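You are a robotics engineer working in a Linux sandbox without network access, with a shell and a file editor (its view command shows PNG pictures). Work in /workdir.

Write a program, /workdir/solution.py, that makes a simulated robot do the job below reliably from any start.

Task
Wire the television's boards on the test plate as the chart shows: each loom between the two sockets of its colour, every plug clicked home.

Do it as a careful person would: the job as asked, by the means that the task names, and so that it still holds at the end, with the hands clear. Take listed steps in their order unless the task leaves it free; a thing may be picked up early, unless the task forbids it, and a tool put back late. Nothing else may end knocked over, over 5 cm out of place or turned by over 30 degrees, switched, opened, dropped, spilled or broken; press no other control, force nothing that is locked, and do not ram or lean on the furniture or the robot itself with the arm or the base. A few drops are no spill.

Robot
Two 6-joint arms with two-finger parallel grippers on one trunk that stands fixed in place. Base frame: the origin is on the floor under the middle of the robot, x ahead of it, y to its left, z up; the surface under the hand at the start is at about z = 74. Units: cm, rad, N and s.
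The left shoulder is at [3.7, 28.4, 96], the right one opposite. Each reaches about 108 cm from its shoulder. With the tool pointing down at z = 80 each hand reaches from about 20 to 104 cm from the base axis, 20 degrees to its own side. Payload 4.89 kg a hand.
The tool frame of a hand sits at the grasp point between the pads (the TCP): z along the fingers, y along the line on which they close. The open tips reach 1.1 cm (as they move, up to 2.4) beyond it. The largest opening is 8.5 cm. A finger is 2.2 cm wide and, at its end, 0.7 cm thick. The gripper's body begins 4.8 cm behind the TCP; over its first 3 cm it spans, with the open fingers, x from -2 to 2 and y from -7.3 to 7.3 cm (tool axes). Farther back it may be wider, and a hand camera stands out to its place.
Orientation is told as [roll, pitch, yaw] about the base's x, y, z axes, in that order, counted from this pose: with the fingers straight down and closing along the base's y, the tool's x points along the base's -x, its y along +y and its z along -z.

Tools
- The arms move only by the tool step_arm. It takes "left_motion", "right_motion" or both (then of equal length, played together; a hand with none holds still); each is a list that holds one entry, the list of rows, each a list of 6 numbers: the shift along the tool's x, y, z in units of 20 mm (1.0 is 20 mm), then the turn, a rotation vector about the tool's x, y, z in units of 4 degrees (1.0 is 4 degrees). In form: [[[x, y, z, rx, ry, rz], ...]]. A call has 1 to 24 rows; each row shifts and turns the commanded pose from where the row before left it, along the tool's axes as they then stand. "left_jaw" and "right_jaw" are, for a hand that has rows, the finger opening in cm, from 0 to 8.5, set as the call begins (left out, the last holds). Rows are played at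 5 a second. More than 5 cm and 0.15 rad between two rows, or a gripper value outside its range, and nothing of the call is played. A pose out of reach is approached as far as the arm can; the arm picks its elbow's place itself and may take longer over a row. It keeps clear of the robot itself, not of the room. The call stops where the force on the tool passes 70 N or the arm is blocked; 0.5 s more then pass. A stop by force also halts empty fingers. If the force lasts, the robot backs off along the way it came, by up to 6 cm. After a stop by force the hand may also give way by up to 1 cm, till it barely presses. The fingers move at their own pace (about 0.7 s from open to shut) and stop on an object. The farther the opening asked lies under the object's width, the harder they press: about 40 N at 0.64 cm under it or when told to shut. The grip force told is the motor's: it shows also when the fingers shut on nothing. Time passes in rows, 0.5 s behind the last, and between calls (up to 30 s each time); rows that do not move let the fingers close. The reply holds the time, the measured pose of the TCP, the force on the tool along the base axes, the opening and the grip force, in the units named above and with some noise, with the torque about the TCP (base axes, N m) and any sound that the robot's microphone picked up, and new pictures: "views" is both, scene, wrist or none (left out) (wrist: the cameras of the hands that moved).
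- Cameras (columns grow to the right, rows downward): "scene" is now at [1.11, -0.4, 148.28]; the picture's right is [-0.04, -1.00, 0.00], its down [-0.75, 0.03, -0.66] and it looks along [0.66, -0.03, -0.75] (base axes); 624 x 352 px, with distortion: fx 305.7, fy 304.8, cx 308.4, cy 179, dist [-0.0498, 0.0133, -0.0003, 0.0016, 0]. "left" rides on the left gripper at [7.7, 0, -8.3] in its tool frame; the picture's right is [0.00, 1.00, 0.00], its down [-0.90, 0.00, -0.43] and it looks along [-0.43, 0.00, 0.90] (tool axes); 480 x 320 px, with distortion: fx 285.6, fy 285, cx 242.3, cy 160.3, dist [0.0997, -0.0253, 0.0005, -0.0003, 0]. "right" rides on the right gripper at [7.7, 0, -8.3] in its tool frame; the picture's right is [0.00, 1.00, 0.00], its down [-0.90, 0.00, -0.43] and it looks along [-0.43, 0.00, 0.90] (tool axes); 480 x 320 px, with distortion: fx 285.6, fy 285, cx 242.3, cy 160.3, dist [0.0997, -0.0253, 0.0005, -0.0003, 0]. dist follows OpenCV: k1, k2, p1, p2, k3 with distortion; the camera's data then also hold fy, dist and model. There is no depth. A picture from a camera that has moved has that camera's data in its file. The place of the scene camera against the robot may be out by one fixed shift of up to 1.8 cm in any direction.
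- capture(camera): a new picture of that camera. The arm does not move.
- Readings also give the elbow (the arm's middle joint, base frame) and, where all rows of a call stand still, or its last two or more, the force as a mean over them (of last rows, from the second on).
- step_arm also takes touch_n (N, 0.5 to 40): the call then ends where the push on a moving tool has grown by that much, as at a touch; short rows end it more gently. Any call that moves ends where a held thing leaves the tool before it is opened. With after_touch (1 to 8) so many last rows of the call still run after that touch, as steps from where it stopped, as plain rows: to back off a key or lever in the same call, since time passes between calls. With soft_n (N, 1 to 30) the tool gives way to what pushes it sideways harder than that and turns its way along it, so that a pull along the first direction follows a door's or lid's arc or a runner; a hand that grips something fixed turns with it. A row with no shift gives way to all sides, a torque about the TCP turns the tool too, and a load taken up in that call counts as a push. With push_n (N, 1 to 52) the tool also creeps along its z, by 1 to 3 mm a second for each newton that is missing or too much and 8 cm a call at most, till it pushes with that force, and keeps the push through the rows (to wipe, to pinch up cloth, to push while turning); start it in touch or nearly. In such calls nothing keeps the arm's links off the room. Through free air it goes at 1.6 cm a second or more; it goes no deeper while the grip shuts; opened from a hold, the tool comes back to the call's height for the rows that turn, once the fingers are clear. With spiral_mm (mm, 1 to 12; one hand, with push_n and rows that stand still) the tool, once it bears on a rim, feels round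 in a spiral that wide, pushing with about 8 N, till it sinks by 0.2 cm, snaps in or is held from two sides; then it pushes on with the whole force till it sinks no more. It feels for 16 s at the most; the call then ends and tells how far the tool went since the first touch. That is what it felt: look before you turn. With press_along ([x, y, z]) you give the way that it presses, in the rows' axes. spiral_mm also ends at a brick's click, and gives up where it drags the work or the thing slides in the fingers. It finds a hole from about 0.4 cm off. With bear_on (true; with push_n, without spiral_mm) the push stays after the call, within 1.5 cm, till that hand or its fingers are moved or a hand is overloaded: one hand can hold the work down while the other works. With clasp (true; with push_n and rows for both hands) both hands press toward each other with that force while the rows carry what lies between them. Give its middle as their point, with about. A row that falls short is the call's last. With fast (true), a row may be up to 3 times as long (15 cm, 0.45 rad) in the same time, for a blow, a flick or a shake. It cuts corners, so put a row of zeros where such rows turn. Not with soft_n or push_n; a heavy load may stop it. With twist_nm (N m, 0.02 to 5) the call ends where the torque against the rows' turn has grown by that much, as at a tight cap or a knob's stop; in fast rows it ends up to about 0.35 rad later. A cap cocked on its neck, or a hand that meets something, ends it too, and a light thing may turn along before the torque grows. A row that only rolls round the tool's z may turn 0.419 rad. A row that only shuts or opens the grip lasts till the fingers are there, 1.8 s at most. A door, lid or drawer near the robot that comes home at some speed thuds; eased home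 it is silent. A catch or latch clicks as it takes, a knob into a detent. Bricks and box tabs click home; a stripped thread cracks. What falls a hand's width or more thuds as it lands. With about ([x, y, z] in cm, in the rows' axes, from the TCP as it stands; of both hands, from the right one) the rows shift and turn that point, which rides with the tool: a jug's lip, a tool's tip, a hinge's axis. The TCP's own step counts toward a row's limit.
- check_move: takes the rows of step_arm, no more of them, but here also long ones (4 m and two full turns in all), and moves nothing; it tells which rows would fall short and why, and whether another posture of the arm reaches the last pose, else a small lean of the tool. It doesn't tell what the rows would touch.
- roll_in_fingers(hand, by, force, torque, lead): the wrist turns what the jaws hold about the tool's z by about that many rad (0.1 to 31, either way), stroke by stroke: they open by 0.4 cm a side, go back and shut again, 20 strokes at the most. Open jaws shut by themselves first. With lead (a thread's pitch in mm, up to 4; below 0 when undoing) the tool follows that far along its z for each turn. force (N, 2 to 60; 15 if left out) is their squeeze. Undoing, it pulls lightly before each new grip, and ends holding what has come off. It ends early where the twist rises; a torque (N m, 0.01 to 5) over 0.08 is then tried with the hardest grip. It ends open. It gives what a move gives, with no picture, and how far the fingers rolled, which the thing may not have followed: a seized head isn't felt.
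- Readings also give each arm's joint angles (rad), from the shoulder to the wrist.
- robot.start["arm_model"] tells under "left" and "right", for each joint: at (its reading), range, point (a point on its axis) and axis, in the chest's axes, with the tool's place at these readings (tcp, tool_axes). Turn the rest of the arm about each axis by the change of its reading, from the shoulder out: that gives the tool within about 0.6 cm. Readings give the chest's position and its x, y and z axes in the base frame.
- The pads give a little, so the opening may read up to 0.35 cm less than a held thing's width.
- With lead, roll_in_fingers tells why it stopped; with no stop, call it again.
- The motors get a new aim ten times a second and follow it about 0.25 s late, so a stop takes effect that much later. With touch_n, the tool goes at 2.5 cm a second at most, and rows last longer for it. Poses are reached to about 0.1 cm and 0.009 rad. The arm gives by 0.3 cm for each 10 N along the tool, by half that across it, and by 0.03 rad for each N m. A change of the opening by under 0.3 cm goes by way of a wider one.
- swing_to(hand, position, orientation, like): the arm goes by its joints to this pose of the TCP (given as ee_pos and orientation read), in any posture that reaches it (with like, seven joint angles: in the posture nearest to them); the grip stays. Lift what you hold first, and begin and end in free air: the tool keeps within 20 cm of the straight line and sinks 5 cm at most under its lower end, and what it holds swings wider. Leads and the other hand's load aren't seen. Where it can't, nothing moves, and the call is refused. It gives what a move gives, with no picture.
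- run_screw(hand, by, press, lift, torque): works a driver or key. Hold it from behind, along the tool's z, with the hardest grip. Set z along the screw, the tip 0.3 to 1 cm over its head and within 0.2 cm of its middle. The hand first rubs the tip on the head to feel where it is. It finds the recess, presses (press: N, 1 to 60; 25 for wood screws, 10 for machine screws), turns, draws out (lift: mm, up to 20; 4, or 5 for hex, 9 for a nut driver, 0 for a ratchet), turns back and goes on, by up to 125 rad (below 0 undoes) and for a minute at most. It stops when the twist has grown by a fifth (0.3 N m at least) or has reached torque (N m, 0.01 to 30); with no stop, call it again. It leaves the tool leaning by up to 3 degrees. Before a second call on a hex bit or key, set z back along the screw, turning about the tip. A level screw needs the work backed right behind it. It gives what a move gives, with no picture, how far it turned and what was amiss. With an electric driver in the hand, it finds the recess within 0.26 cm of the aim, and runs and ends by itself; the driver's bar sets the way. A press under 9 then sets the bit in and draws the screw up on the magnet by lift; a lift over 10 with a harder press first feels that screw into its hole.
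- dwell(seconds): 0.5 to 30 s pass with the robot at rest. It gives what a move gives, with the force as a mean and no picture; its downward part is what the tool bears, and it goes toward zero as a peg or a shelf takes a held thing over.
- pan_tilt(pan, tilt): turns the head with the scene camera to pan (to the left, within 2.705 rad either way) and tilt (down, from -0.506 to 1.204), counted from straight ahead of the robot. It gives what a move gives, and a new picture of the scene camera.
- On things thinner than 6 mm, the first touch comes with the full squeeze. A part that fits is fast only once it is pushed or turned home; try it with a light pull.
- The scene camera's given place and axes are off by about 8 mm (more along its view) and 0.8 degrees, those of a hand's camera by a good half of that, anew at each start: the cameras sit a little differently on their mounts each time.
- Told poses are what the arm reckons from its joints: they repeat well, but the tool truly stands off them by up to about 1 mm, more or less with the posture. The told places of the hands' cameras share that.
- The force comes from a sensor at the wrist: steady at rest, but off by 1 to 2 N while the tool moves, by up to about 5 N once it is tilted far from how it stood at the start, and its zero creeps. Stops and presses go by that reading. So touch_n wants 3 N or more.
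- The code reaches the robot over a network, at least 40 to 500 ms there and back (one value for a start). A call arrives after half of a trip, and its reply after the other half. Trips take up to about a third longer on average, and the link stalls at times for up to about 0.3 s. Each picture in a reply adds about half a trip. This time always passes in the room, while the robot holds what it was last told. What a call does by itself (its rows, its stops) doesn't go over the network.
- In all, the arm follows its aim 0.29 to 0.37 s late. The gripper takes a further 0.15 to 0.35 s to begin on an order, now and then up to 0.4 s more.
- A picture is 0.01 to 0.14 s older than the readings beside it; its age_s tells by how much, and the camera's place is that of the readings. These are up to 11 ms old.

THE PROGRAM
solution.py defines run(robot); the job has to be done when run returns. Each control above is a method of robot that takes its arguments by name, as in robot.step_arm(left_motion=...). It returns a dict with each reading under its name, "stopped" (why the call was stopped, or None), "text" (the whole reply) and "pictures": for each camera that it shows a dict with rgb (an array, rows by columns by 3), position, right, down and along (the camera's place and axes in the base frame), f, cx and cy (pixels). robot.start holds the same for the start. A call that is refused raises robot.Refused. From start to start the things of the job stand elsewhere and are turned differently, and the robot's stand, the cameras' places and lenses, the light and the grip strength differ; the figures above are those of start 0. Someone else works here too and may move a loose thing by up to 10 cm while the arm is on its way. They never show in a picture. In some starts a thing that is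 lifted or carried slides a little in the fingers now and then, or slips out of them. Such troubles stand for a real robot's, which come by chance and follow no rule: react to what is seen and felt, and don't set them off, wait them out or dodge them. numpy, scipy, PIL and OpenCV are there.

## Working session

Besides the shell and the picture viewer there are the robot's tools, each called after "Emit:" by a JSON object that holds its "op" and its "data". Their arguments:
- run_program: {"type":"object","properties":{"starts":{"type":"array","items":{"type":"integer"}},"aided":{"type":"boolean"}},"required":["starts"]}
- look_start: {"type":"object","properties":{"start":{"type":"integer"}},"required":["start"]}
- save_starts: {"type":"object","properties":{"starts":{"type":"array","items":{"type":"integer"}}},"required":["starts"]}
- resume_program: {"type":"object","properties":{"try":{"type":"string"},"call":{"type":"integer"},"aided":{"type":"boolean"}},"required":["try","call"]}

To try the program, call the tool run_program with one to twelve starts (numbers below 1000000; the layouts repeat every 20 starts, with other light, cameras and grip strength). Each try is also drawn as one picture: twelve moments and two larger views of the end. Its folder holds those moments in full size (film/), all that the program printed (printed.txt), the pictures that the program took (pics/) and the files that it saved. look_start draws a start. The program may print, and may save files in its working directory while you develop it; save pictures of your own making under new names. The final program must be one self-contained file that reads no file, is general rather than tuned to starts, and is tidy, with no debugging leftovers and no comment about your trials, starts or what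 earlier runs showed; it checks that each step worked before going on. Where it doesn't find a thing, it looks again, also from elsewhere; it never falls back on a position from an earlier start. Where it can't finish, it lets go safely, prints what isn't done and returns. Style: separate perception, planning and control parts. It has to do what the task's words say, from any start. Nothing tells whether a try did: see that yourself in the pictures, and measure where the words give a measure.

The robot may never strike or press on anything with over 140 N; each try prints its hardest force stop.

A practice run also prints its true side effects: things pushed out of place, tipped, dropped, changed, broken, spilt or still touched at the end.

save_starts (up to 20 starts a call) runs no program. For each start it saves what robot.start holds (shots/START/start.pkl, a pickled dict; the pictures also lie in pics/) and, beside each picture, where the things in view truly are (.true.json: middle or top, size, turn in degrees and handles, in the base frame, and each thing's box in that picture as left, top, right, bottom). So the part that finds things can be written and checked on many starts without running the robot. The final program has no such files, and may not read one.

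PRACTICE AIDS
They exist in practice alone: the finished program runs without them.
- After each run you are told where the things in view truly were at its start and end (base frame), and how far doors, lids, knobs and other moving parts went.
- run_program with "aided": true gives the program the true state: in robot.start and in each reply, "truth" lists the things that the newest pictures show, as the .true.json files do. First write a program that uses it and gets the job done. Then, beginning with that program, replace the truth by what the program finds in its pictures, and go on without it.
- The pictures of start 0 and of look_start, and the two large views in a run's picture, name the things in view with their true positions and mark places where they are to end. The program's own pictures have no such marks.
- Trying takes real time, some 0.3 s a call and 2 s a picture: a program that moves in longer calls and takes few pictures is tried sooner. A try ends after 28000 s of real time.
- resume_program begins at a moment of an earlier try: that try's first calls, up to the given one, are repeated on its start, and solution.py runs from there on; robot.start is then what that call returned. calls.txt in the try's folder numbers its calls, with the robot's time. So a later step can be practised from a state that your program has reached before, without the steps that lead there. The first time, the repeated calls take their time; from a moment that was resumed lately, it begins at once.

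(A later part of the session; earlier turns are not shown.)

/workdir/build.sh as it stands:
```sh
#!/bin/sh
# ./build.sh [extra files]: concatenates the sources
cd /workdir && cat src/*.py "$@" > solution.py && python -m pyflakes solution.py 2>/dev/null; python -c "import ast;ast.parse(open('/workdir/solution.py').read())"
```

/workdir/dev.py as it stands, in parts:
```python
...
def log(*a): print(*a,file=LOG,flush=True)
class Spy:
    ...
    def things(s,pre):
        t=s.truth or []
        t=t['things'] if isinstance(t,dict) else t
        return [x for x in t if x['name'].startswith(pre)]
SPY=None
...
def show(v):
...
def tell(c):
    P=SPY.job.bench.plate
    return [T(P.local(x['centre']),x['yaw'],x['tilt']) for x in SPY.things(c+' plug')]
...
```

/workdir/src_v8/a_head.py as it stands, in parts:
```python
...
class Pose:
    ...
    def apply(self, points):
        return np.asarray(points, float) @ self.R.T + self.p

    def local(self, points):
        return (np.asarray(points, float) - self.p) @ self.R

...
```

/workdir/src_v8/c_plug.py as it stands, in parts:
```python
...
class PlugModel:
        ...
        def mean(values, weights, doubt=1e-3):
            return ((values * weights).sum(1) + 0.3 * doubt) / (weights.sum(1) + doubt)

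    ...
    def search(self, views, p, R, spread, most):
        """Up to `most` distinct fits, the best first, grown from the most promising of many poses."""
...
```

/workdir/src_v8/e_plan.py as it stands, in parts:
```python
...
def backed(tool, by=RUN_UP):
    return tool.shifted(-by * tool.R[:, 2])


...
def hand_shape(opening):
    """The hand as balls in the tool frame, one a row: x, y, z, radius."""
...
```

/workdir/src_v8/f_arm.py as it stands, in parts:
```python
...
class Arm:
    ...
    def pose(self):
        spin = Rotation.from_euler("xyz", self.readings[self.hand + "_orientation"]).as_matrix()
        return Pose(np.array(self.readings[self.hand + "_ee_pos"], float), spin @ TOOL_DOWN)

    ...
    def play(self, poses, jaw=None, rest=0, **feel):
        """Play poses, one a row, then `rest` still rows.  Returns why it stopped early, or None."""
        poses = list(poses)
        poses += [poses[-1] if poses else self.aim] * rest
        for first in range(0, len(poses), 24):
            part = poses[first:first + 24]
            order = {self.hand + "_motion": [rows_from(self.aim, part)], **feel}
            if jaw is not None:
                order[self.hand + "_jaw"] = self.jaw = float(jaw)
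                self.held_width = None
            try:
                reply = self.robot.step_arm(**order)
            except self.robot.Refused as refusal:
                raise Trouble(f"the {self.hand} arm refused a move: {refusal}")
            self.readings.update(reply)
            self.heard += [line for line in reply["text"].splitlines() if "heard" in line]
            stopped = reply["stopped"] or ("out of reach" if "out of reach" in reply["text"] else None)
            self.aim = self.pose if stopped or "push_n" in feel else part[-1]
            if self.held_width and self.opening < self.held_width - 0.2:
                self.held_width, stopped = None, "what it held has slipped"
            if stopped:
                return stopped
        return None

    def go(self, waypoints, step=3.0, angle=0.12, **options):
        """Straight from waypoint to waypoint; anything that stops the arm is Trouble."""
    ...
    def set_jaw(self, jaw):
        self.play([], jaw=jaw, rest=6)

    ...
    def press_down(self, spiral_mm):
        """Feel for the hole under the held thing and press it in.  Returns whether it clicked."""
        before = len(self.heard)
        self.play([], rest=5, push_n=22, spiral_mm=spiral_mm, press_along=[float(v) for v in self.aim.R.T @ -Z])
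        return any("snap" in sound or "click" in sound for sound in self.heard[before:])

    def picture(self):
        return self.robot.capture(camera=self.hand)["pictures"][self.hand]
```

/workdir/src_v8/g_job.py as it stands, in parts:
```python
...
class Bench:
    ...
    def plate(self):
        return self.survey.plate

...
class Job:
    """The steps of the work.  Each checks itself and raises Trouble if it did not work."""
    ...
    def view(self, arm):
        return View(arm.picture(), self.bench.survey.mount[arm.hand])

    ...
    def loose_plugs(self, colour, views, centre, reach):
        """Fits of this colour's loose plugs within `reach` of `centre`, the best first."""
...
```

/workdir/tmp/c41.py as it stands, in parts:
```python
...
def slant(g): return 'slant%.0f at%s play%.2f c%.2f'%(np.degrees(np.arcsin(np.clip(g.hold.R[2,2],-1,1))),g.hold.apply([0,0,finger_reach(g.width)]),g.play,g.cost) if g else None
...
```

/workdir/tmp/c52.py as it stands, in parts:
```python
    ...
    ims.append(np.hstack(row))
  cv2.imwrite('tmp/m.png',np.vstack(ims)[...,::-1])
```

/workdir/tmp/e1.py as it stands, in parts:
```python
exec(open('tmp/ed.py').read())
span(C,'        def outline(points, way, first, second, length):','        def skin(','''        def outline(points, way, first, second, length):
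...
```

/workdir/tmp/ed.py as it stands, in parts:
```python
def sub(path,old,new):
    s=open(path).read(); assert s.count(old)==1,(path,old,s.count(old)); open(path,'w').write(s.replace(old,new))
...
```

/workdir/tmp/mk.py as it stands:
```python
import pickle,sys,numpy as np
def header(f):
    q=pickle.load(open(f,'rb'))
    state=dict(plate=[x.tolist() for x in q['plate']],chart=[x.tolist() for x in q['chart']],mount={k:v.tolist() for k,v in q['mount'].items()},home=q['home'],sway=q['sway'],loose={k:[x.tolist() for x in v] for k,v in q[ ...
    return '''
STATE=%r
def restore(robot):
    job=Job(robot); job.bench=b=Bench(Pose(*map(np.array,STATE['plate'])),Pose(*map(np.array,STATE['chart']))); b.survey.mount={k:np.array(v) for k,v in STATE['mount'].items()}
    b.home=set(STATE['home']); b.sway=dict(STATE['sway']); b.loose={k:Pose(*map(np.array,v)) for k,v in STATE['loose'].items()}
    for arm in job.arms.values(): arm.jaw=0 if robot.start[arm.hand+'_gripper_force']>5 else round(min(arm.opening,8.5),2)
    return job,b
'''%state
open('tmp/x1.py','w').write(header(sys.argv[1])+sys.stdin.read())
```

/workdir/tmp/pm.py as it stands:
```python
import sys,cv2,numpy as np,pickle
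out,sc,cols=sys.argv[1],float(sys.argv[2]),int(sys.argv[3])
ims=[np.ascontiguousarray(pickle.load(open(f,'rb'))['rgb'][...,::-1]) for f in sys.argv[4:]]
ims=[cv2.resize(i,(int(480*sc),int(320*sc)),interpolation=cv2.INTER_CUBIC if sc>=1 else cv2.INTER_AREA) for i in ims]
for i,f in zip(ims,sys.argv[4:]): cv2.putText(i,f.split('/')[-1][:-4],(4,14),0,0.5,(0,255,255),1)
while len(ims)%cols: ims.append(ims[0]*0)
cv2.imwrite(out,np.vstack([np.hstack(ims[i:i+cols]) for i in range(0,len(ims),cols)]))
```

```bash
cd /workdir && cat > tmp/x1.py <<'E'
def _run(robot):
    print(robot.start['text'])
    job=Job(robot); arm=job.arms['left']
    robot.capture(camera='left'); print([(x['name'],x['centre'],x['tilt']) for x in SPY.things('yellow plug')])
    print(arm.pose.p,arm.pose.R, arm.pose.apply(hand_shape(3.1)[:,:3])[:,2].min())
    r=robot.dwell(seconds=1); print(r['text'])
E
./build.sh dev.py tmp/x1.py
```

```text
(no output)
```

Emit:
{"op": "resume_program", "data": {"try": "069_start180", "call": 209, "aided": true}}

```text
start 180: the program ran to its end; ended at 395 s after 2 calls; force stops 0; side effects: none; picture: runs/073_start180/film.png
truly, at the start (base frame, cm): red loom middle [61.7, 23.3, 74.3]; red plug middle [61.9, 14.7, 74.5], turned -59.0 degrees; red plug middle [66.3, 16.0, 74.5], turned -121.0 degrees; yellow loom middle [75.0, 21.7, 74.3]; yellow plug middle [74.2, 13.1, 74.5], turned 69.0 degrees; yellow plug middle [78.7, 13.9, 74.5], turned 116.0 degrees; blue loom middle [70.9, -42.6, 74.3]; blue plug middle [68.6, -34.3, 74.5], turned 84.0 degrees; blue plug middle [73.2, -34.3, 74.5], turned 102.0 degrees; green loom middle [60.2, -30.0, 75.0]; green plug middle [53.9, -24.5, 74.5], turned 149.0 degrees; green plug middle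 [57.7, -21.9, 74.5], turned 164.0 degrees; orange loom middle [86.3, -47.6, 74.3]; orange plug middle [82.0, -40.2, 74.5], turned 26.0 degrees; orange plug middle [86.4, -39.0, 74.5], turned -101.0 degrees
truly, at the end (base frame, cm): red loom middle [61.7, 23.3, 74.3]; red plug middle [61.9, 14.7, 74.5], turned -59.0 degrees; red plug middle [66.3, 16.0, 74.5], turned -121.0 degrees; yellow loom middle [75.0, 21.7, 74.3]; yellow plug middle [74.2, 13.1, 74.5], turned 69.0 degrees; yellow plug middle [78.7, 13.9, 74.5], turned 116.0 degrees; blue loom middle [74.0, -12.0, 84.5]; blue plug middle [78.4, -11.5, 77.3], turned -180.0 degrees; blue plug middle [71.0, -16.5, 77.2], turned -179.0 degrees; green loom middle [72.5, -21.4, 84.7]; green plug middle [66.0, -21.5, 77.3], turned 178.0 degrees; green plug middle [79.0, -20.0, 77.3], turned 179.0 degrees; orange loom middle [73.6, -28.6, 84.8]; orange plug middle [68.5, -26.8, 77.2], turned 180.0 degrees; orange plug middle [78.0, -27.0, 77.2], turned 179.0 degrees; screen cloth middle [85.9, 42.8, 75.3], its own corners [[74.1, 32.4, 74.1], [95.2, 32.4, 74.1], [96.9, 52.1, 74.4], [75.1, 52.6, 74.2]], 43% lying open
time: 392.8
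left_ee_pos: [78.16, 15.5, 76.5]
left_orientation: [0.0, 0.963, 1.751]
left_wrist_force: [-1.2, 2.8, 1.5]
left_torque: [-0.11, -0.03, 0.15]
left_grip_width: 3.13
left_gripper_force: 0.1
left_joint angles: [-0.094, 0.949, 0.0, 1.56, 2.628, 0.613, 1.717]
left_elbow: [40.49, 44.6, 120.7]
right_ee_pos: [50.08, -55.98, 108.09]
right_orientation: [0.0, 0.005, 0.0]
right_wrist_force: [0.2, 0.2, 0.3]
right_torque: [-0.03, 0.02, -0.01]
right_grip_width: 8.53
right_gripper_force: 0.1
right_joint angles: [-0.6, -0.103, 0.0, 1.826, 1.719, 1.573, -0.599]
right_elbow: [2.78, -39.01, 138.29]
left joints allow a turn about the tool's z of: [4.712, -1.222]
chest position: [0.0, -0.01, 96.0]
chest axes: [[1.0, 0.0, 0.0], [0.0, 1.0, 0.0], [0.0, 0.0, 1.0]]
head pan, tilt: [-0.031, 0.843]
[('yellow plug', [74.2, 13.1, 74.5], 90), ('yellow plug', [78.7, 13.9, 74.5], 90)]
[78.16 15.50 76.50] [[0.10 -0.98 0.15]
 [-0.56 -0.18 -0.81]
 [0.82 0 -0.57]] 74.24299687211489
time: 394.5
left_ee_pos: [78.16, 15.52, 76.51]
left_orientation: [0.002, 0.963, 1.751]
left_wrist_force: [-0.8, 2.8, 1.4]
left_mean force: [-0.96, 2.7, 1.22]
left_torque: [-0.11, -0.01, 0.09]
left_grip_width: 3.13
left_gripper_force: 0.1
left_joint angles: [-0.096, 0.949, 0.0, 1.56, 2.628, 0.613, 1.717]
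left_elbow: [40.49, 44.6, 120.7]
right_ee_pos: [50.09, -55.97, 108.09]
right_orientation: [0.0, 0.005, 0.0]
right_wrist_force: [-0.1, 0.0, 0.3]
right_mean force: [0.08, -0.02, 0.07]
right_torque: [-0.02, -0.01, -0.01]
right_grip_width: 8.53
right_gripper_force: 0.0
right_joint angles: [-0.6, -0.103, 0.0, 1.826, 1.719, 1.573, -0.599]
right_elbow: [2.78, -39.01, 138.29]
chest position: [0.0, -0.01, 96.0]
chest axes: [[1.0, 0.0, 0.0], [0.0, 1.0, 0.0], [0.0, 0.0, 1.0]]
head pan, tilt: [-0.031, 0.843]
```

```bash
cd /workdir && python3 - <<'E'
import glob,re,numpy as np,collections
D=collections.defaultdict(list);W=collections.defaultdict(list)
for f in sorted(glob.glob('runs/0[56]*_start*/log.txt')+glob.glob('runs/070*/log.txt')):
    n=collections.Counter(); m=collections.Counter(); hand=None
    L=open(f).read().split('\n')
    if not L or 'find_bench' not in L[0]: continue
    for l in L:
        a=re.match(r'\[\d+\] (close_on|plug_in) (\w+)',l)
        if a: hand=a.group(2)
        a=re.search(r'opening [\d.]+ off \[(.*)\]',l)
        if a: D[hand,min(n[hand],2)].append([float(x) for x in a.group(1).split()]); n[hand]+=1
        a=re.search(r'press \(4,\) True went \[(.*?)\]',l)
        if a: W[hand,min(m[hand],2)].append([float(x) for x in a.group(1).split()]); m[hand]+=1
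np.set_printoptions(precision=2,suppress=True)
for T in D,W:
  for k in sorted(T):
    v=np.array(T[k]); r=np.linalg.norm(v if T is D else v[:,:2],axis=1); print(k,len(v),'mean',v.mean(0),'sd',v.std(0),'norm 50/90/max',np.percentile(r,[50,90,100]))
  print()
E
for d in runs/069_start180 runs/070_start180; do cat $d/pics/000_left.json; echo; done
```

```text
('left', 0) 28 mean [-0.05  0.01  0.08] sd [0.09 0.14 0.1 ] norm 50/90/max [0.17 0.35 0.43]
('left', 1) 28 mean [ 0.03  0.02 -0.04] sd [0.04 0.04 0.06] norm 50/90/max [0.09 0.16 0.18]
('left', 2) 66 mean [ 0.05  0.02 -0.  ] sd [0.05 0.05 0.07] norm 50/90/max [0.09 0.15 0.25]
('right', 0) 28 mean [-0.05  0.03  0.  ] sd [0.08 0.07 0.04] norm 50/90/max [0.12 0.19 0.26]
('right', 1) 28 mean [ 0.03 -0.01 -0.02] sd [0.04 0.04 0.06] norm 50/90/max [0.08 0.12 0.18]
('right', 2) 159 mean [ 0.03 -0.02  0.02] sd [0.05 0.07 0.06] norm 50/90/max [0.09 0.15 0.37]

('left', 0) 28 mean [-0.14 -0.02 -1.09] sd [0.15 0.07 0.14] norm 50/90/max [0.14 0.31 0.52]
('left', 1) 28 mean [-0.03 -0.04 -1.  ] sd [0.04 0.04 0.08] norm 50/90/max [0.06 0.12 0.13]
('left', 2) 56 mean [-0.09  0.01 -0.97] sd [0.1  0.04 0.09] norm 50/90/max [0.12 0.2  0.31]
('right', 0) 28 mean [-0.12 -0.03 -1.14] sd [0.08 0.09 0.17] norm 50/90/max [0.13 0.25 0.4 ]
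('right', 1) 28 mean [-0.04  0.02 -1.  ] sd [0.08 0.21 0.22] norm 50/90/max [0.11 0.19 1.05]
('right', 2) 113 mean [-0.12  0.03 -0.97] sd [0.07 0.06 0.08] norm 50/90/max [0.13 0.21 0.37]

{"position": [46.71, 13.69, 110.59], "right": [-0.0009, 1.0, 0.0012], "down": [0.9023, 0.0003, 0.4311], "along": [0.4311, 0.0015, -0.9023], "f": 285.6, "cx": 242.3, "cy": 160.3, "fy": 285.0, "dist": [0.0997, -0.0253, 0.0005, -0.0003, 0], "model": "radial", "age_s": 0.037}
{"position": [46.71, 13.69, 110.59], "right": [-0.0009, 1.0, 0.0012], "down": [0.9023, 0.0003, 0.4311], "along": [0.4311, 0.0015, -0.9023], "f": 285.6, "cx": 242.3, "cy": 160.3, "fy": 285.0, "dist": [0.0997, -0.0253, 0.0005, -0.0003, 0], "model": "radial", "age_s": 0.037}
```

```bash
cd /workdir && cat tmp/ed.py; python3 - <<'E'
exec(open('tmp/ed.py').read())
sub(A,'''        """Play poses, one a row, then `rest` still rows.  Returns why it stopped early, or None."""
''','''        """Play poses, one a row, then `rest` still rows.  Returns why it stopped early, or None.

        Rows are relative, so their errors add up: a hand at rest takes its measured pose as its aim.
        """
''')
sub(A,'''            self.aim = self.pose if stopped or "push_n" in feel else part[-1]
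''','''            self.aim = self.pose if stopped or (rest and first + 24 >= len(poses)) else part[-1]
''')
sub(A,'''        """Feel for the hole under the held thing and press it in.  Returns whether it clicked."""
        before = len(self.heard)
        self.play([], rest=5, push_n=22, spiral_mm=spiral_mm, press_along=[float(v) for v in self.aim.R.T @ -Z])
''','''        """Feel for the hole under the held thing, press it in and then right down.  Returns whether it clicked."""
        before = len(self.heard)
        press = dict(rest=5, push_n=22, press_along=[float(v) for v in self.aim.R.T @ -Z])
        if not self.play([], spiral_mm=spiral_mm, **press):
            self.play([], **press)
''')
E
ls runs/069_start7300/pics/*.png | tr '\n' ' ' | sed 's#runs/069_start7300/pics/##g'; grep -h -B1 -A1 "press (" runs/06*/log.txt | grep "^      \[" | cut -c14-150 | sort | uniq -c | sort -rn | head
```

```text
def sub(path,old,new):
    s=open(path).read(); assert s.count(old)==1,(path,old,s.count(old)); open(path,'w').write(s.replace(old,new))
def span(path,a,b,new):
    s=open(path).read(); i=s.index(a); j=s.index(b,i); open(path,'w').write(s[:i]+new+s[j:])
H,B,C,P,A,J=['/workdir/src/'+f for f in 'a_head.py b_plate.py c_plug.py e_plan.py f_arm.py g_job.py'.split()]
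000_left.png 000_right.png 000_scene.png 006_scene.png 010_left.png 012_left.png 015_left.png 018_left.png 023_right.png 026_right.png 028_right.png 031_right.png 034_right.png 039_right.png 054_right.png 063_right.png 066_right.png 070_right.png 079_right.png 088_right.png 092_right.png 106_right.png 116_right.png 120_right.png 123_right.png 136_right.png 139_right.png 143_right.png 153_right.png 156_right.png 159_right.png 170_right.png 174_right.png 177_right.png 189_right.png 193_right.png 196_right.png 207_right.png 210_right.png 213_right.png 217_right.png 220_right.png 224_right.png 233_right.png 242_right.png 247_right.png 250_right.png 264_right.png 267_right.png 280_right.png 284_right.png 296_right.png 306_right.png 309_right.png 312_right.png 320_right.png 330_left.png 334_left.png 346_left.png 354_left.png 357_left.png 360_left.png 367_left.png 376_left.png 380_left.png 392_left.png 399_left.png 402_left.png 405_left.png 413_left.png 421_left.png 424_left.png 429_right.png 433_right.png 
```

```bash
cd /workdir && python3 - <<'E'
exec(open('tmp/ed.py').read())
sub(A,'''        if not self.play([], spiral_mm=spiral_mm, **press):
            self.play([], **press)
        return any("snap" in sound or "click" in sound for sound in self.heard[before:])
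''','''        self.play([], spiral_mm=spiral_mm, **press)
        clicked = any("snap" in sound or "click" in sound for sound in self.heard[before:])
        if clicked:
            self.play([], **press)
        return clicked
''')
sub(A,'''press it in and then right down.  Returns whether it clicked."""''','''press it in and, once it clicks, right down.  Returns whether so."""''')
import cv2,numpy as np
ns='116 120 123 136 139 143 153 156 159 170 174 177 189 193 196 207 210 213 217 220 224'.split()
ims=[cv2.imread('runs/069_start7300/pics/%s_right.png'%n) for n in ns]
for i,n in zip(ims,ns): cv2.putText(i,n,(4,14),0,0.5,(0,255,255),1)
cv2.imwrite('tmp/m.png',np.vstack([np.hstack(ims[i:i+3]) for i in range(0,12,3)]))
cv2.imwrite('tmp/m2.png',np.vstack([np.hstack(ims[i:i+3]) for i in range(12,21,3)]))
E
```

```text
(no output)
```

View /workdir/tmp/m.png

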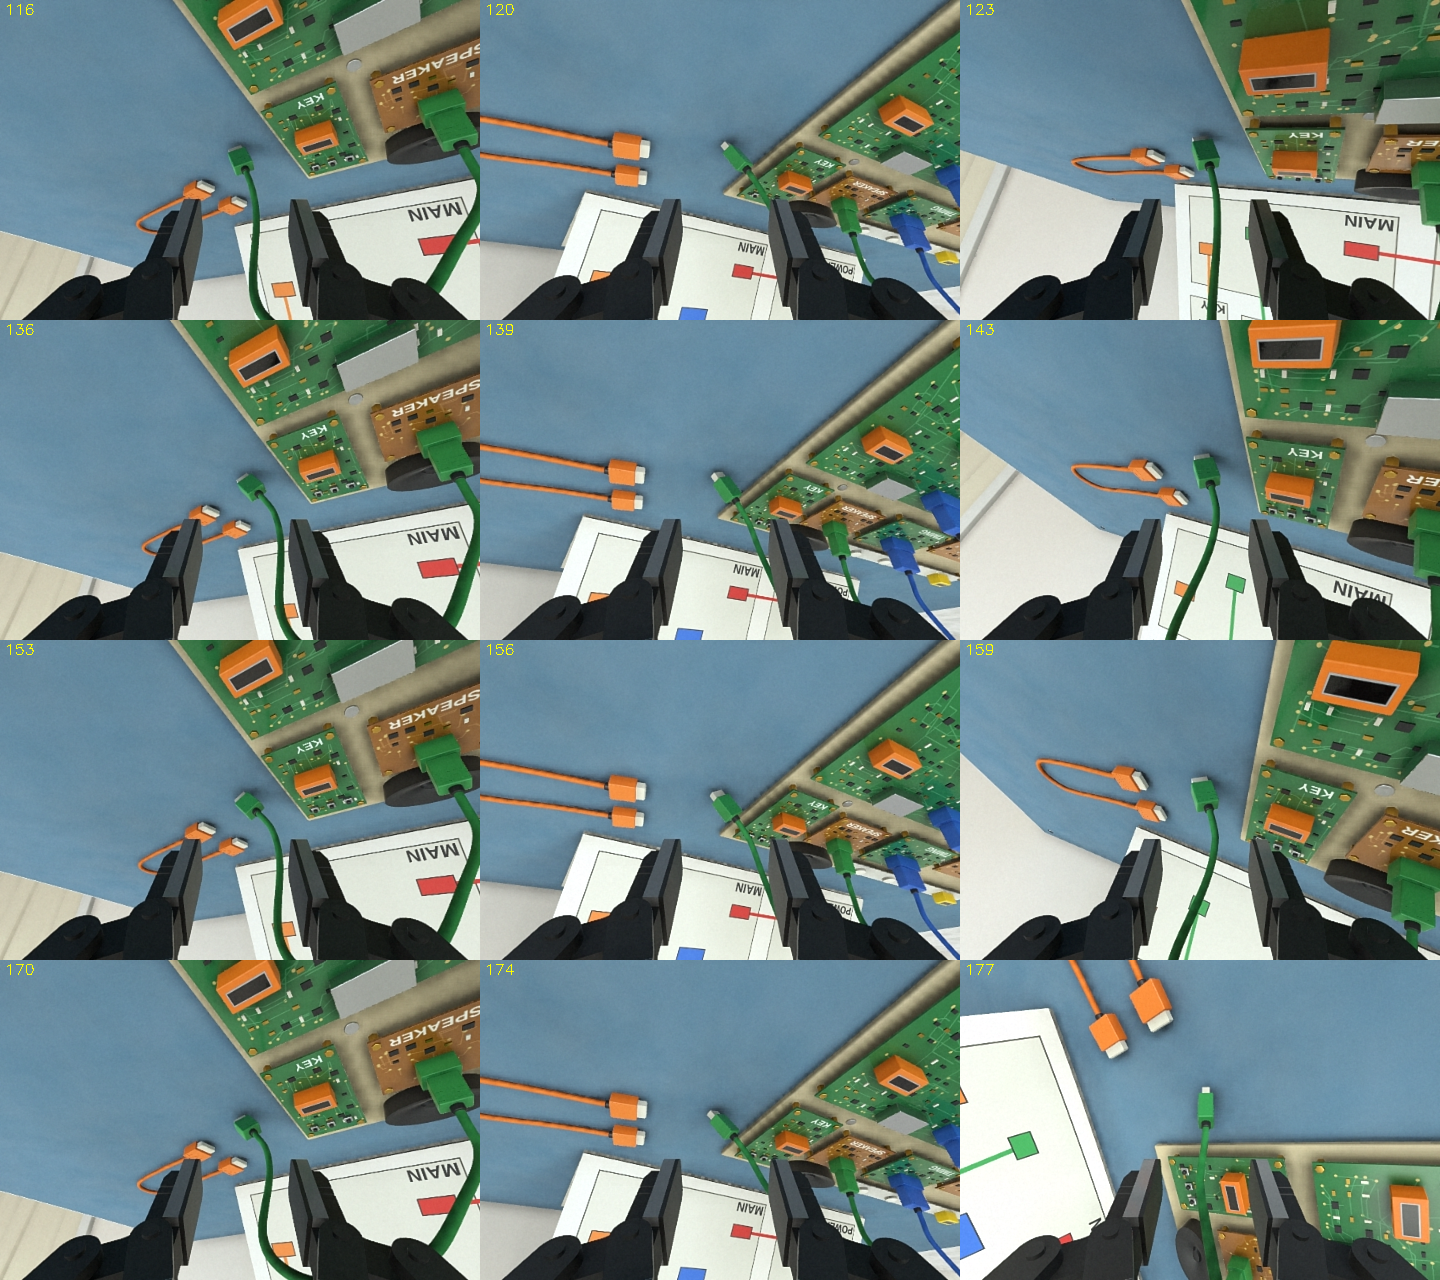

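```bash
cd /workdir && cat > tmp/cm.py <<'E'
import sys,glob,os
d=sys.argv[1]
calls=[l.split() for l in open(d+'/calls.txt')]
pics=sorted(os.path.basename(p)[:-4] for p in glob.glob(d+'/pics/*.png') if not os.path.basename(p).startswith('000'))
it=iter(pics); a,b=int(sys.argv[2]),int(sys.argv[3]); out=[]
for c in calls:
    n=next(it) if c[3] in('capture','pan_tilt') else ''
    if a<=int(c[0])<=b: out.append('%s:%s:%s%s'%(c[0],c[1],c[3][:5],n and '['+n+']'))
print(' '.join(out))
E
python3 tmp/cm.py runs/069_start7300 88 200
```

```text
88:198.7:step_ 89:200.6:step_ 90:202.6:step_ 91:202.9:check 92:205.2:step_ 93:205.5:captu[116_right] 94:205.9:check 95:209.0:step_ 96:209.2:captu[120_right] 97:212.1:check 98:217.6:step_ 99:217.8:captu[123_right] 100:219.2:check 101:223.1:step_ 102:225.0:step_ 103:227.7:step_ 104:230.6:step_ 105:232.5:step_ 106:234.4:step_ 107:234.7:check 108:240.4:step_ 109:242.3:step_ 110:242.6:captu[136_right] 111:243.0:check 112:248.0:step_ 113:248.3:captu[139_right] 114:251.1:check 115:256.6:step_ 116:256.9:captu[143_right] 117:258.1:check 118:260.2:step_ 119:262.1:step_ 120:264.8:step_ 121:267.2:step_ 122:269.8:step_ 123:270.1:check 124:272.4:step_ 125:272.7:captu[153_right] 126:273.1:check 127:276.2:step_ 128:276.4:captu[156_right] 129:279.6:check 130:284.7:step_ 131:284.9:captu[159_right] 132:286.2:check 133:288.2:step_ 134:290.1:step_ 135:292.6:step_ 136:295.1:step_ 137:297.1:step_ 138:298.9:step_ 139:299.3:check 140:301.8:step_ 141:302.0:captu[170_right] 142:302.4:check 143:305.5:step_ 144:305.8:captu[174_right] 145:309.0:check 146:312.1:step_ 147:312.4:captu[177_right] 148:313.7:check 149:315.8:step_ 150:317.7:step_ 151:320.1:step_ 152:322.8:step_ 153:324.8:step_ 154:326.7:step_ 155:327.0:check 156:332.7:step_ 157:334.6:step_ 158:334.8:captu[189_right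] 159:335.2:check 160:340.3:step_ 161:340.5:captu[193_right] 162:343.8:check 163:346.7:step_ 164:347.0:captu[196_right] 165:348.5:check 166:350.6:step_ 167:352.5:step_ 168:355.2:step_ 169:357.6:step_ 170:359.6:step_ 171:361.5:step_ 172:361.8:check 173:364.7:step_ 174:365.0:captu[207_right] 175:365.4:check 176:368.4:step_ 177:368.7:captu[210_right] 178:372.0:check 179:376.3:step_ 180:376.6:captu[213_right] 181:377.3:check 182:380.2:step_ 183:380.4:captu[217_right] 184:380.8:check 185:383.9:step_ 186:384.2:captu[220_right] 187:388.0:check 188:393.7:step_ 189:395.1:step_ 190:395.4:captu[224_right] 191:397.1:check 192:399.2:step_ 193:401.1:step_ 194:403.6:step_ 195:409.3:step_ 196:412.8:step_ 197:414.2:step_ 198:414.5:captu[233_right] 199:416.4:step_ 200:421.8:step_
```

```bash
cd /workdir && python3 tmp/mk.py $(ls runs/070_start7300/p*_g_look_closely.pkl | head -1) <<'E'
def _run(robot):
    job,b=restore(robot); arm=job.arms['right']; SPY.tag='g_x'
    v=job.view(arm); log(tell('green'))
    t=[x for x in SPY.things('green plug') if x['centre'][2]<76.5][0]
    fits=job.loose_plugs('green',[v],np.array(t['centre']),3); log([(show(p),s) for p,s in fits[:3]])
    for k in range(7):
        arm.go([backed(arm.aim,-1.0)],step=0.5,jaw=2.8,rest=2); arm.picture(); log(k,'tip',b.plate.local(arm.pose.apply([0,0,2.4])),arm.force,tell('green'))
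    log(show(arm.pose), b.plate.R.T@arm.pose.R[:,1])
    for j in (2.2,1.8,1.4,1.0,0):
        arm.set_jaw(j); arm.picture(); log(j,arm.opening,arm.force,tell('green'))
E
./build.sh dev.py tmp/x1.py
```

```text
(no output)
```

Emit:
{"op": "resume_program", "data": {"try": "069_start7300", "call": 116, "aided": true}}

```text
start 7300: the program ran to its end; ended at 286 s after 25 calls; force stops 0; side effects: green loom is still touched; picture: runs/074_start7300/film.png
truly, at the start (base frame, cm): red loom middle [61.7, 23.3, 74.3]; red plug middle [61.9, 14.7, 74.5], turned -59.0 degrees; red plug middle [66.3, 16.0, 74.5], turned -121.0 degrees; yellow loom middle [75.0, 21.7, 74.3]; yellow plug middle [74.2, 13.1, 74.5], turned 69.0 degrees; yellow plug middle [78.7, 13.9, 74.5], turned 116.0 degrees; blue loom middle [70.9, -42.6, 74.3]; blue plug middle [68.6, -34.3, 74.5], turned 84.0 degrees; blue plug middle [73.2, -34.3, 74.5], turned 102.0 degrees; green loom middle [60.2, -30.0, 75.0]; green plug middle [53.9, -24.5, 74.5], turned 149.0 degrees; green plug middle [57.7, -21.9, 74.5], turned 164.0 degrees; orange loom middle [86.3, -47.6, 74.3]; orange plug middle [82.0, -40.2, 74.5], turned 26.0 degrees; orange plug middle [86.4, -39.0, 74.5], turned -101.0 degrees
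truly, at the end (base frame, cm): red loom middle [61.7, 23.3, 74.3]; red plug middle [61.9, 14.7, 74.5], turned -59.0 degrees; red plug middle [66.3, 16.0, 74.5], turned -121.0 degrees; yellow loom middle [75.0, 21.7, 74.3]; yellow plug middle [74.2, 13.1, 74.5], turned 69.0 degrees; yellow plug middle [78.7, 13.9, 74.5], turned 116.0 degrees; blue loom middle [74.0, -12.0, 84.5]; blue plug middle [78.5, -11.5, 77.3], turned 180.0 degrees; blue plug middle [71.0, -16.5, 77.3], turned -180.0 degrees; green loom middle [78.8, -25.3, 81.7]; green plug middle [79.9, -32.3, 74.8], turned -111.0 degrees; green plug middle [79.0, -20.0, 77.3], turned -180.0 degrees; orange loom middle [86.3, -47.6, 74.3]; orange plug middle [82.0, -40.2, 74.5], turned 26.0 degrees; orange plug middle [86.4, -39.0, 74.5], turned -101.0 degrees; wiring chart middle [101.7, -21.3, 87.3], turned -91.0 degrees
```

```bash
cd /workdir && d=$(ls -d runs/074*); cut -c1-250 $d/log.txt; python3 tmp/pm.py tmp/m.png 1 3 $(ls $d/p*.pkl | tail -12)
```

```text
[[4.79 -21.93 1.44] y171 t37, [5.46 -9.04 3.34] y-180 t1]
[]
0 tip [1.64 -18.97 6.33] [-0.70 0.50 -3.60] [[4.79 -21.93 1.44] y171 t37, [5.46 -9.04 3.34] y-180 t1]
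1 tip [2.08 -19.40 5.55] [-0.90 0.70 -3.30] [[4.79 -21.93 1.44] y171 t37, [5.46 -9.04 3.34] y-180 t1]
2 tip [2.61 -19.83 4.85] [-0.60 0.30 -3.40] [[4.79 -21.93 1.44] y171 t37, [5.46 -9.04 3.34] y-180 t1]
3 tip [3.13 -20.30 4.11] [-0.90 0.40 -3.40] [[5.09 -21.84 1.34] y172 t39, [5.46 -9.04 3.34] y-180 t1]
4 tip [3.66 -20.70 3.34] [-1.60 0.40 -3.60] [[5.59 -21.64 1.24] y-176 t54, [5.46 -9.04 3.34] y-180 t1]
5 tip [4.10 -21.11 2.61] [-1.30 0.30 -3.40] [[5.89 -21.54 1.14] y-169 t63, [5.46 -9.04 3.34] y-180 t1]
6 tip [4.61 -21.58 1.87] [-0.60 0.10 -3.10] [[6.29 -21.44 0.94] y-135 t68, [5.46 -9.04 3.34] y-180 t1]
P([3.43 -20.53 3.67] a[0.49 -0.44 -0.75] n[-0.83 0.01 -0.55]) [0.25 0.90 -0.36]
2.2 2.2 [-0.90 -0.10 -3.00] [[6.29 -21.44 0.84] y-125 t68, [5.46 -9.04 3.34] y-180 t1]
1.8 1.8 [-0.80 0.20 -3.40] [[6.29 -21.34 0.84] y-119 t67, [5.46 -9.04 3.34] y-180 t1]
1.4 1.4 [-0.60 0.30 -3.10] [[6.29 -21.34 0.84] y-115 t67, [5.46 -9.04 3.34] y-180 t1]
1.0 1.01 [-0.50 0.30 -3.20] [[6.29 -21.34 0.84] y-112 t66, [5.46 -9.04 3.34] y-180 t1]
0 0.0 [-0.80 0.30 -3.50] [[6.29 -21.34 0.84] y-111 t66, [5.46 -9.04 3.34] y-180 t1]
real time 43 s
```

View /workdir/tmp/m.png

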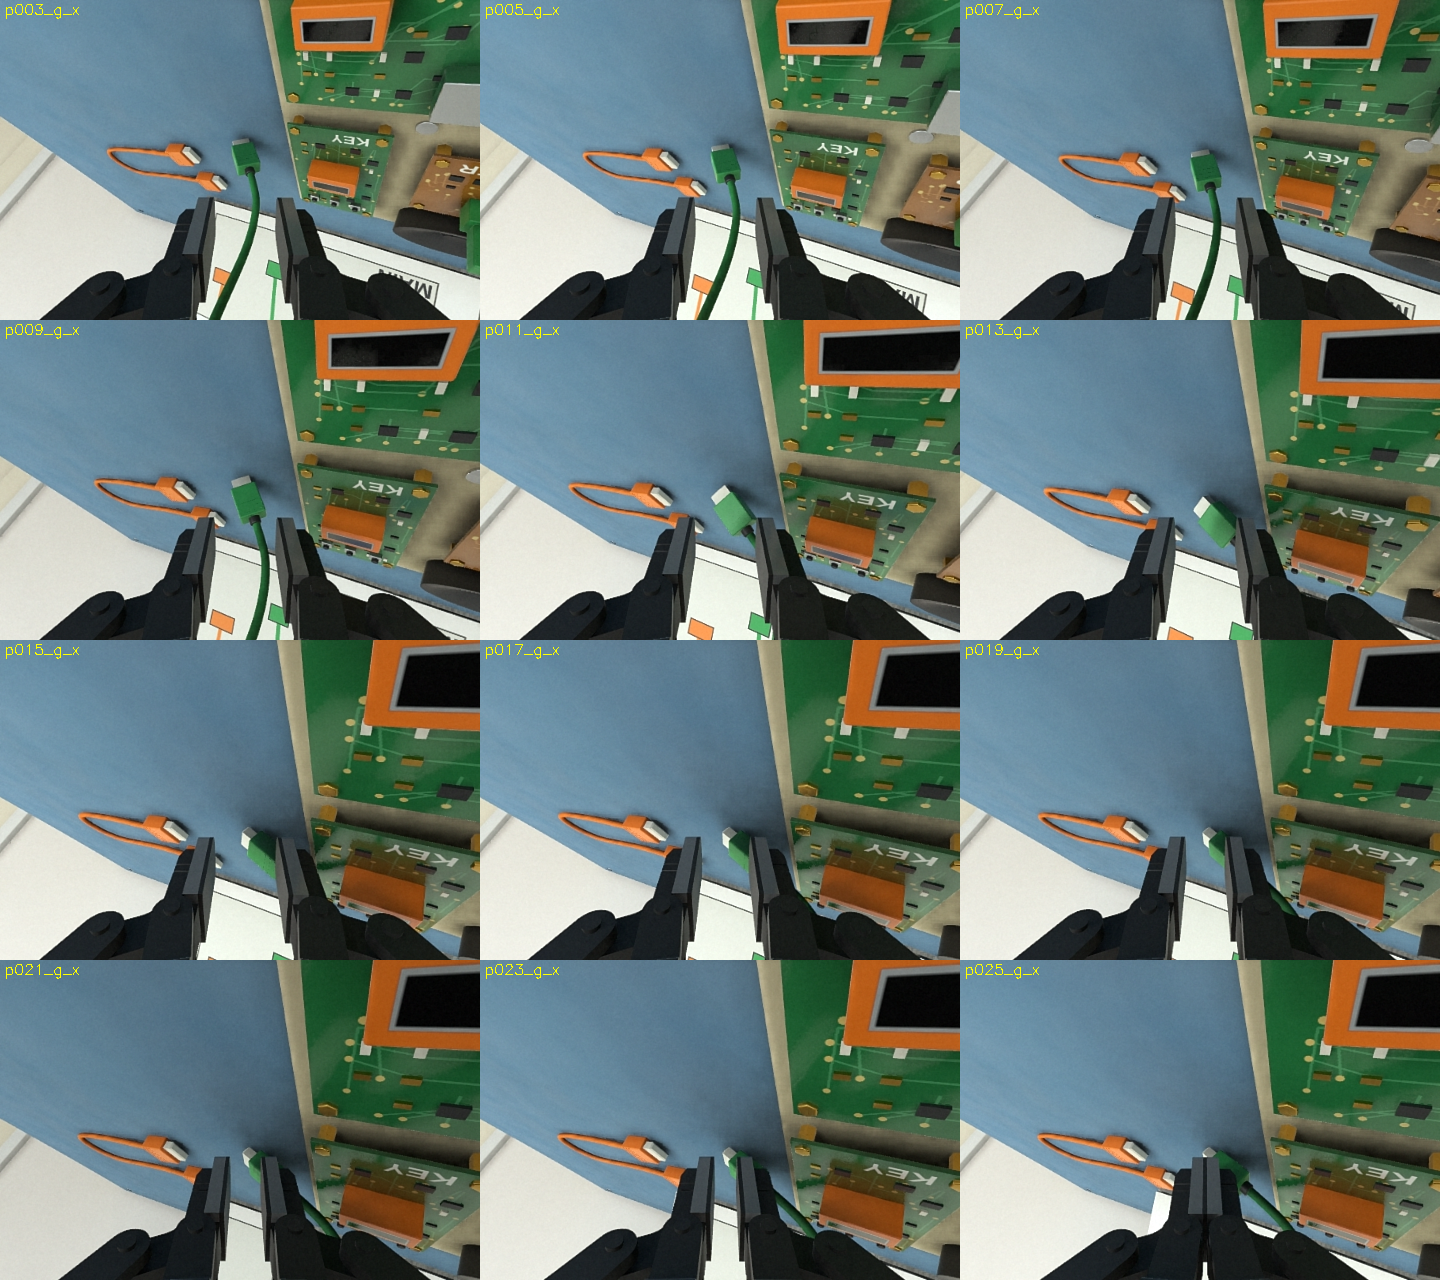

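```bash
cd /workdir && python3 - <<'E'
import glob,re,numpy as np,collections
R=[]
for f in sorted(glob.glob('runs/0[4-7]*_start*/log.txt')):
    L=open(f).read().split('\n'); step=None
    for i,l in enumerate(L):
        a=re.match(r'\[\d+\] (second_plug|first_plug|shift_plug) ?(\w*)',l)
        if a: step=a.groups()
        a=re.match(r'\[\d+\] close_on (\w+) P\(\[(.*?)\] a\[(.*?)\] n\[(.*?)\]\) G\(slant(-?\d+) at\[(.*?)\]',l)
        if a and step and step[0]=='second_plug':
            nxt=[x for x in L[i+1:i+8] if 'opening' in x or 'TROUBLE' in x]
            ok=bool(nxt) and 'TROUBLE' not in nxt[0]
            v=lambda s:np.array([float(x) for x in s.split()])
            at=v(a.group(6))
            R.append((f[5:-8],step[1],v(a.group(3)),v(a.group(4)),int(a.group(5)),abs(at[1])>0.01 or at[0]==0,ok))
T=collections.defaultdict(lambda:[0,0])
for f,c,ax,n,s,faces,ok in R:
    k=('faces' if faces else 'sides',s,'back' if ax[0]>0.2 else 'fwd' if ax[0]<-0.2 else 'up', 'other' if n[0]>0 else 'near')
    T[k][0]+=1;T[k][1]+=not ok
for k in sorted(T): print(k,T[k])
for r in R:
    if not r[-1] or r[2][0]>0.2: print(r)
E
```

```text
('faces', 48, 'fwd', 'near') [1, 0]
('faces', 62, 'back', 'near') [4, 1]
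('faces', 62, 'up', 'near') [1, 1]
('sides', 41, 'fwd', 'near') [2, 0]
('sides', 48, 'fwd', 'near') [2, 2]
('sides', 55, 'back', 'other') [1, 0]
('sides', 55, 'fwd', 'near') [3, 0]
('sides', 55, 'up', 'near') [5, 0]
('sides', 62, 'back', 'near') [2, 0]
('sides', 62, 'back', 'other') [1, 0]
('sides', 62, 'fwd', 'near') [7, 1]
('sides', 62, 'up', 'near') [106, 0]
('sides', 70, 'back', 'near') [8, 1]
('sides', 70, 'fwd', 'near') [1, 1]
('sides', 70, 'up', 'near') [37, 1]
('041_start35', 'green', array([-0.66,  0.07, -0.75]), array([-0.74, -0.23,  0.63]), 70, np.False_, False)
('041_start35', 'green', array([-0.76, -0.38, -0.52]), array([-0.39, -0.37,  0.84]), 48, np.False_, False)
('041_start35', 'green', array([-0.77, -0.45, -0.44]), array([-0.39, -0.22,  0.9 ]), 48, np.False_, False)
('041_start37', 'green', array([-0.63, -0.07, -0.78]), array([-0.76, -0.15,  0.63]), 62, np.False_, False)
('054_start39', 'green', array([ 0.35, -0.4 , -0.84]), array([-0.84,  0.26, -0.47]), 62, np.True_, True)
('054_start46', 'yellow', array([ 0.33, -0.64, -0.7 ]), array([-0.93, -0.33, -0.14]), 70, np.False_, True)
('059_start40', 'green', array([ 0.16, -0.5 , -0.85]), array([-0.89,  0.29, -0.35]), 62, np.True_, False)
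('059_start40', 'green', array([ 0.01, -0.55, -0.83]), array([-0.99,  0.08, -0.06]), 70, np.False_, False)
('059_start40', 'green', array([ 0.85, -0.27, -0.45]), array([-0.51, -0.22, -0.83]), 62, np.True_, False)
('059_start40', 'green', array([ 0.76, -0.53, -0.36]), array([ 0.41, -0.03,  0.91]), 55, np.False_, True)
('061_start40', 'green', array([ 0.28, -0.3 , -0.91]), array([-0.91,  0.24, -0.35]), 70, np.False_, False)
('063_start65', 'green', array([ 0.21, -0.23, -0.95]), array([-0.98,  0.02, -0.22]), 70, np.False_, True)
('063_start67', 'yellow', array([ 0.21,  0.01, -0.98]), array([-0.98, -0.05, -0.21]), 62, np.False_, True)
('063_start78', 'blue', array([ 0.25, -0.16, -0.96]), array([-0.97,  0.04, -0.26]), 70, np.False_, True)
('063_start80', 'green', array([ 0.65, -0.53, -0.54]), array([ 0.43, -0.34,  0.84]), 62, np.False_, True)
('067_start80', 'green', array([ 0.35, -0.27, -0.9 ]), array([-0.91,  0.14, -0.4 ]), 70, np.False_, True)
('070_start179', 'blue', array([ 0.29, -0.01, -0.96]), array([-0.96,  0.04, -0.29]), 70, np.False_, True)
('070_start179', 'green', array([ 0.37, -0.46, -0.81]), array([-0.72,  0.42, -0.56]), 62, np.True_, True)
('070_start180', 'blue', array([ 0.22, -0.01, -0.98]), array([-0.97,  0.06, -0.22]), 62, np.False_, True)
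('070_start180', 'green', array([ 0.39, -0.28, -0.88]), array([-0.86,  0.24, -0.45]), 70, np.False_, True)
('070_start31407', 'blue', array([ 0.51,  0.08, -0.85]), array([-0.83, -0.18, -0.52]), 62, np.True_, True)
('070_start7300', 'green', array([ 0.38, -0.27, -0.89]), array([-0.88,  0.21, -0.44]), 70, np.False_, True)
```

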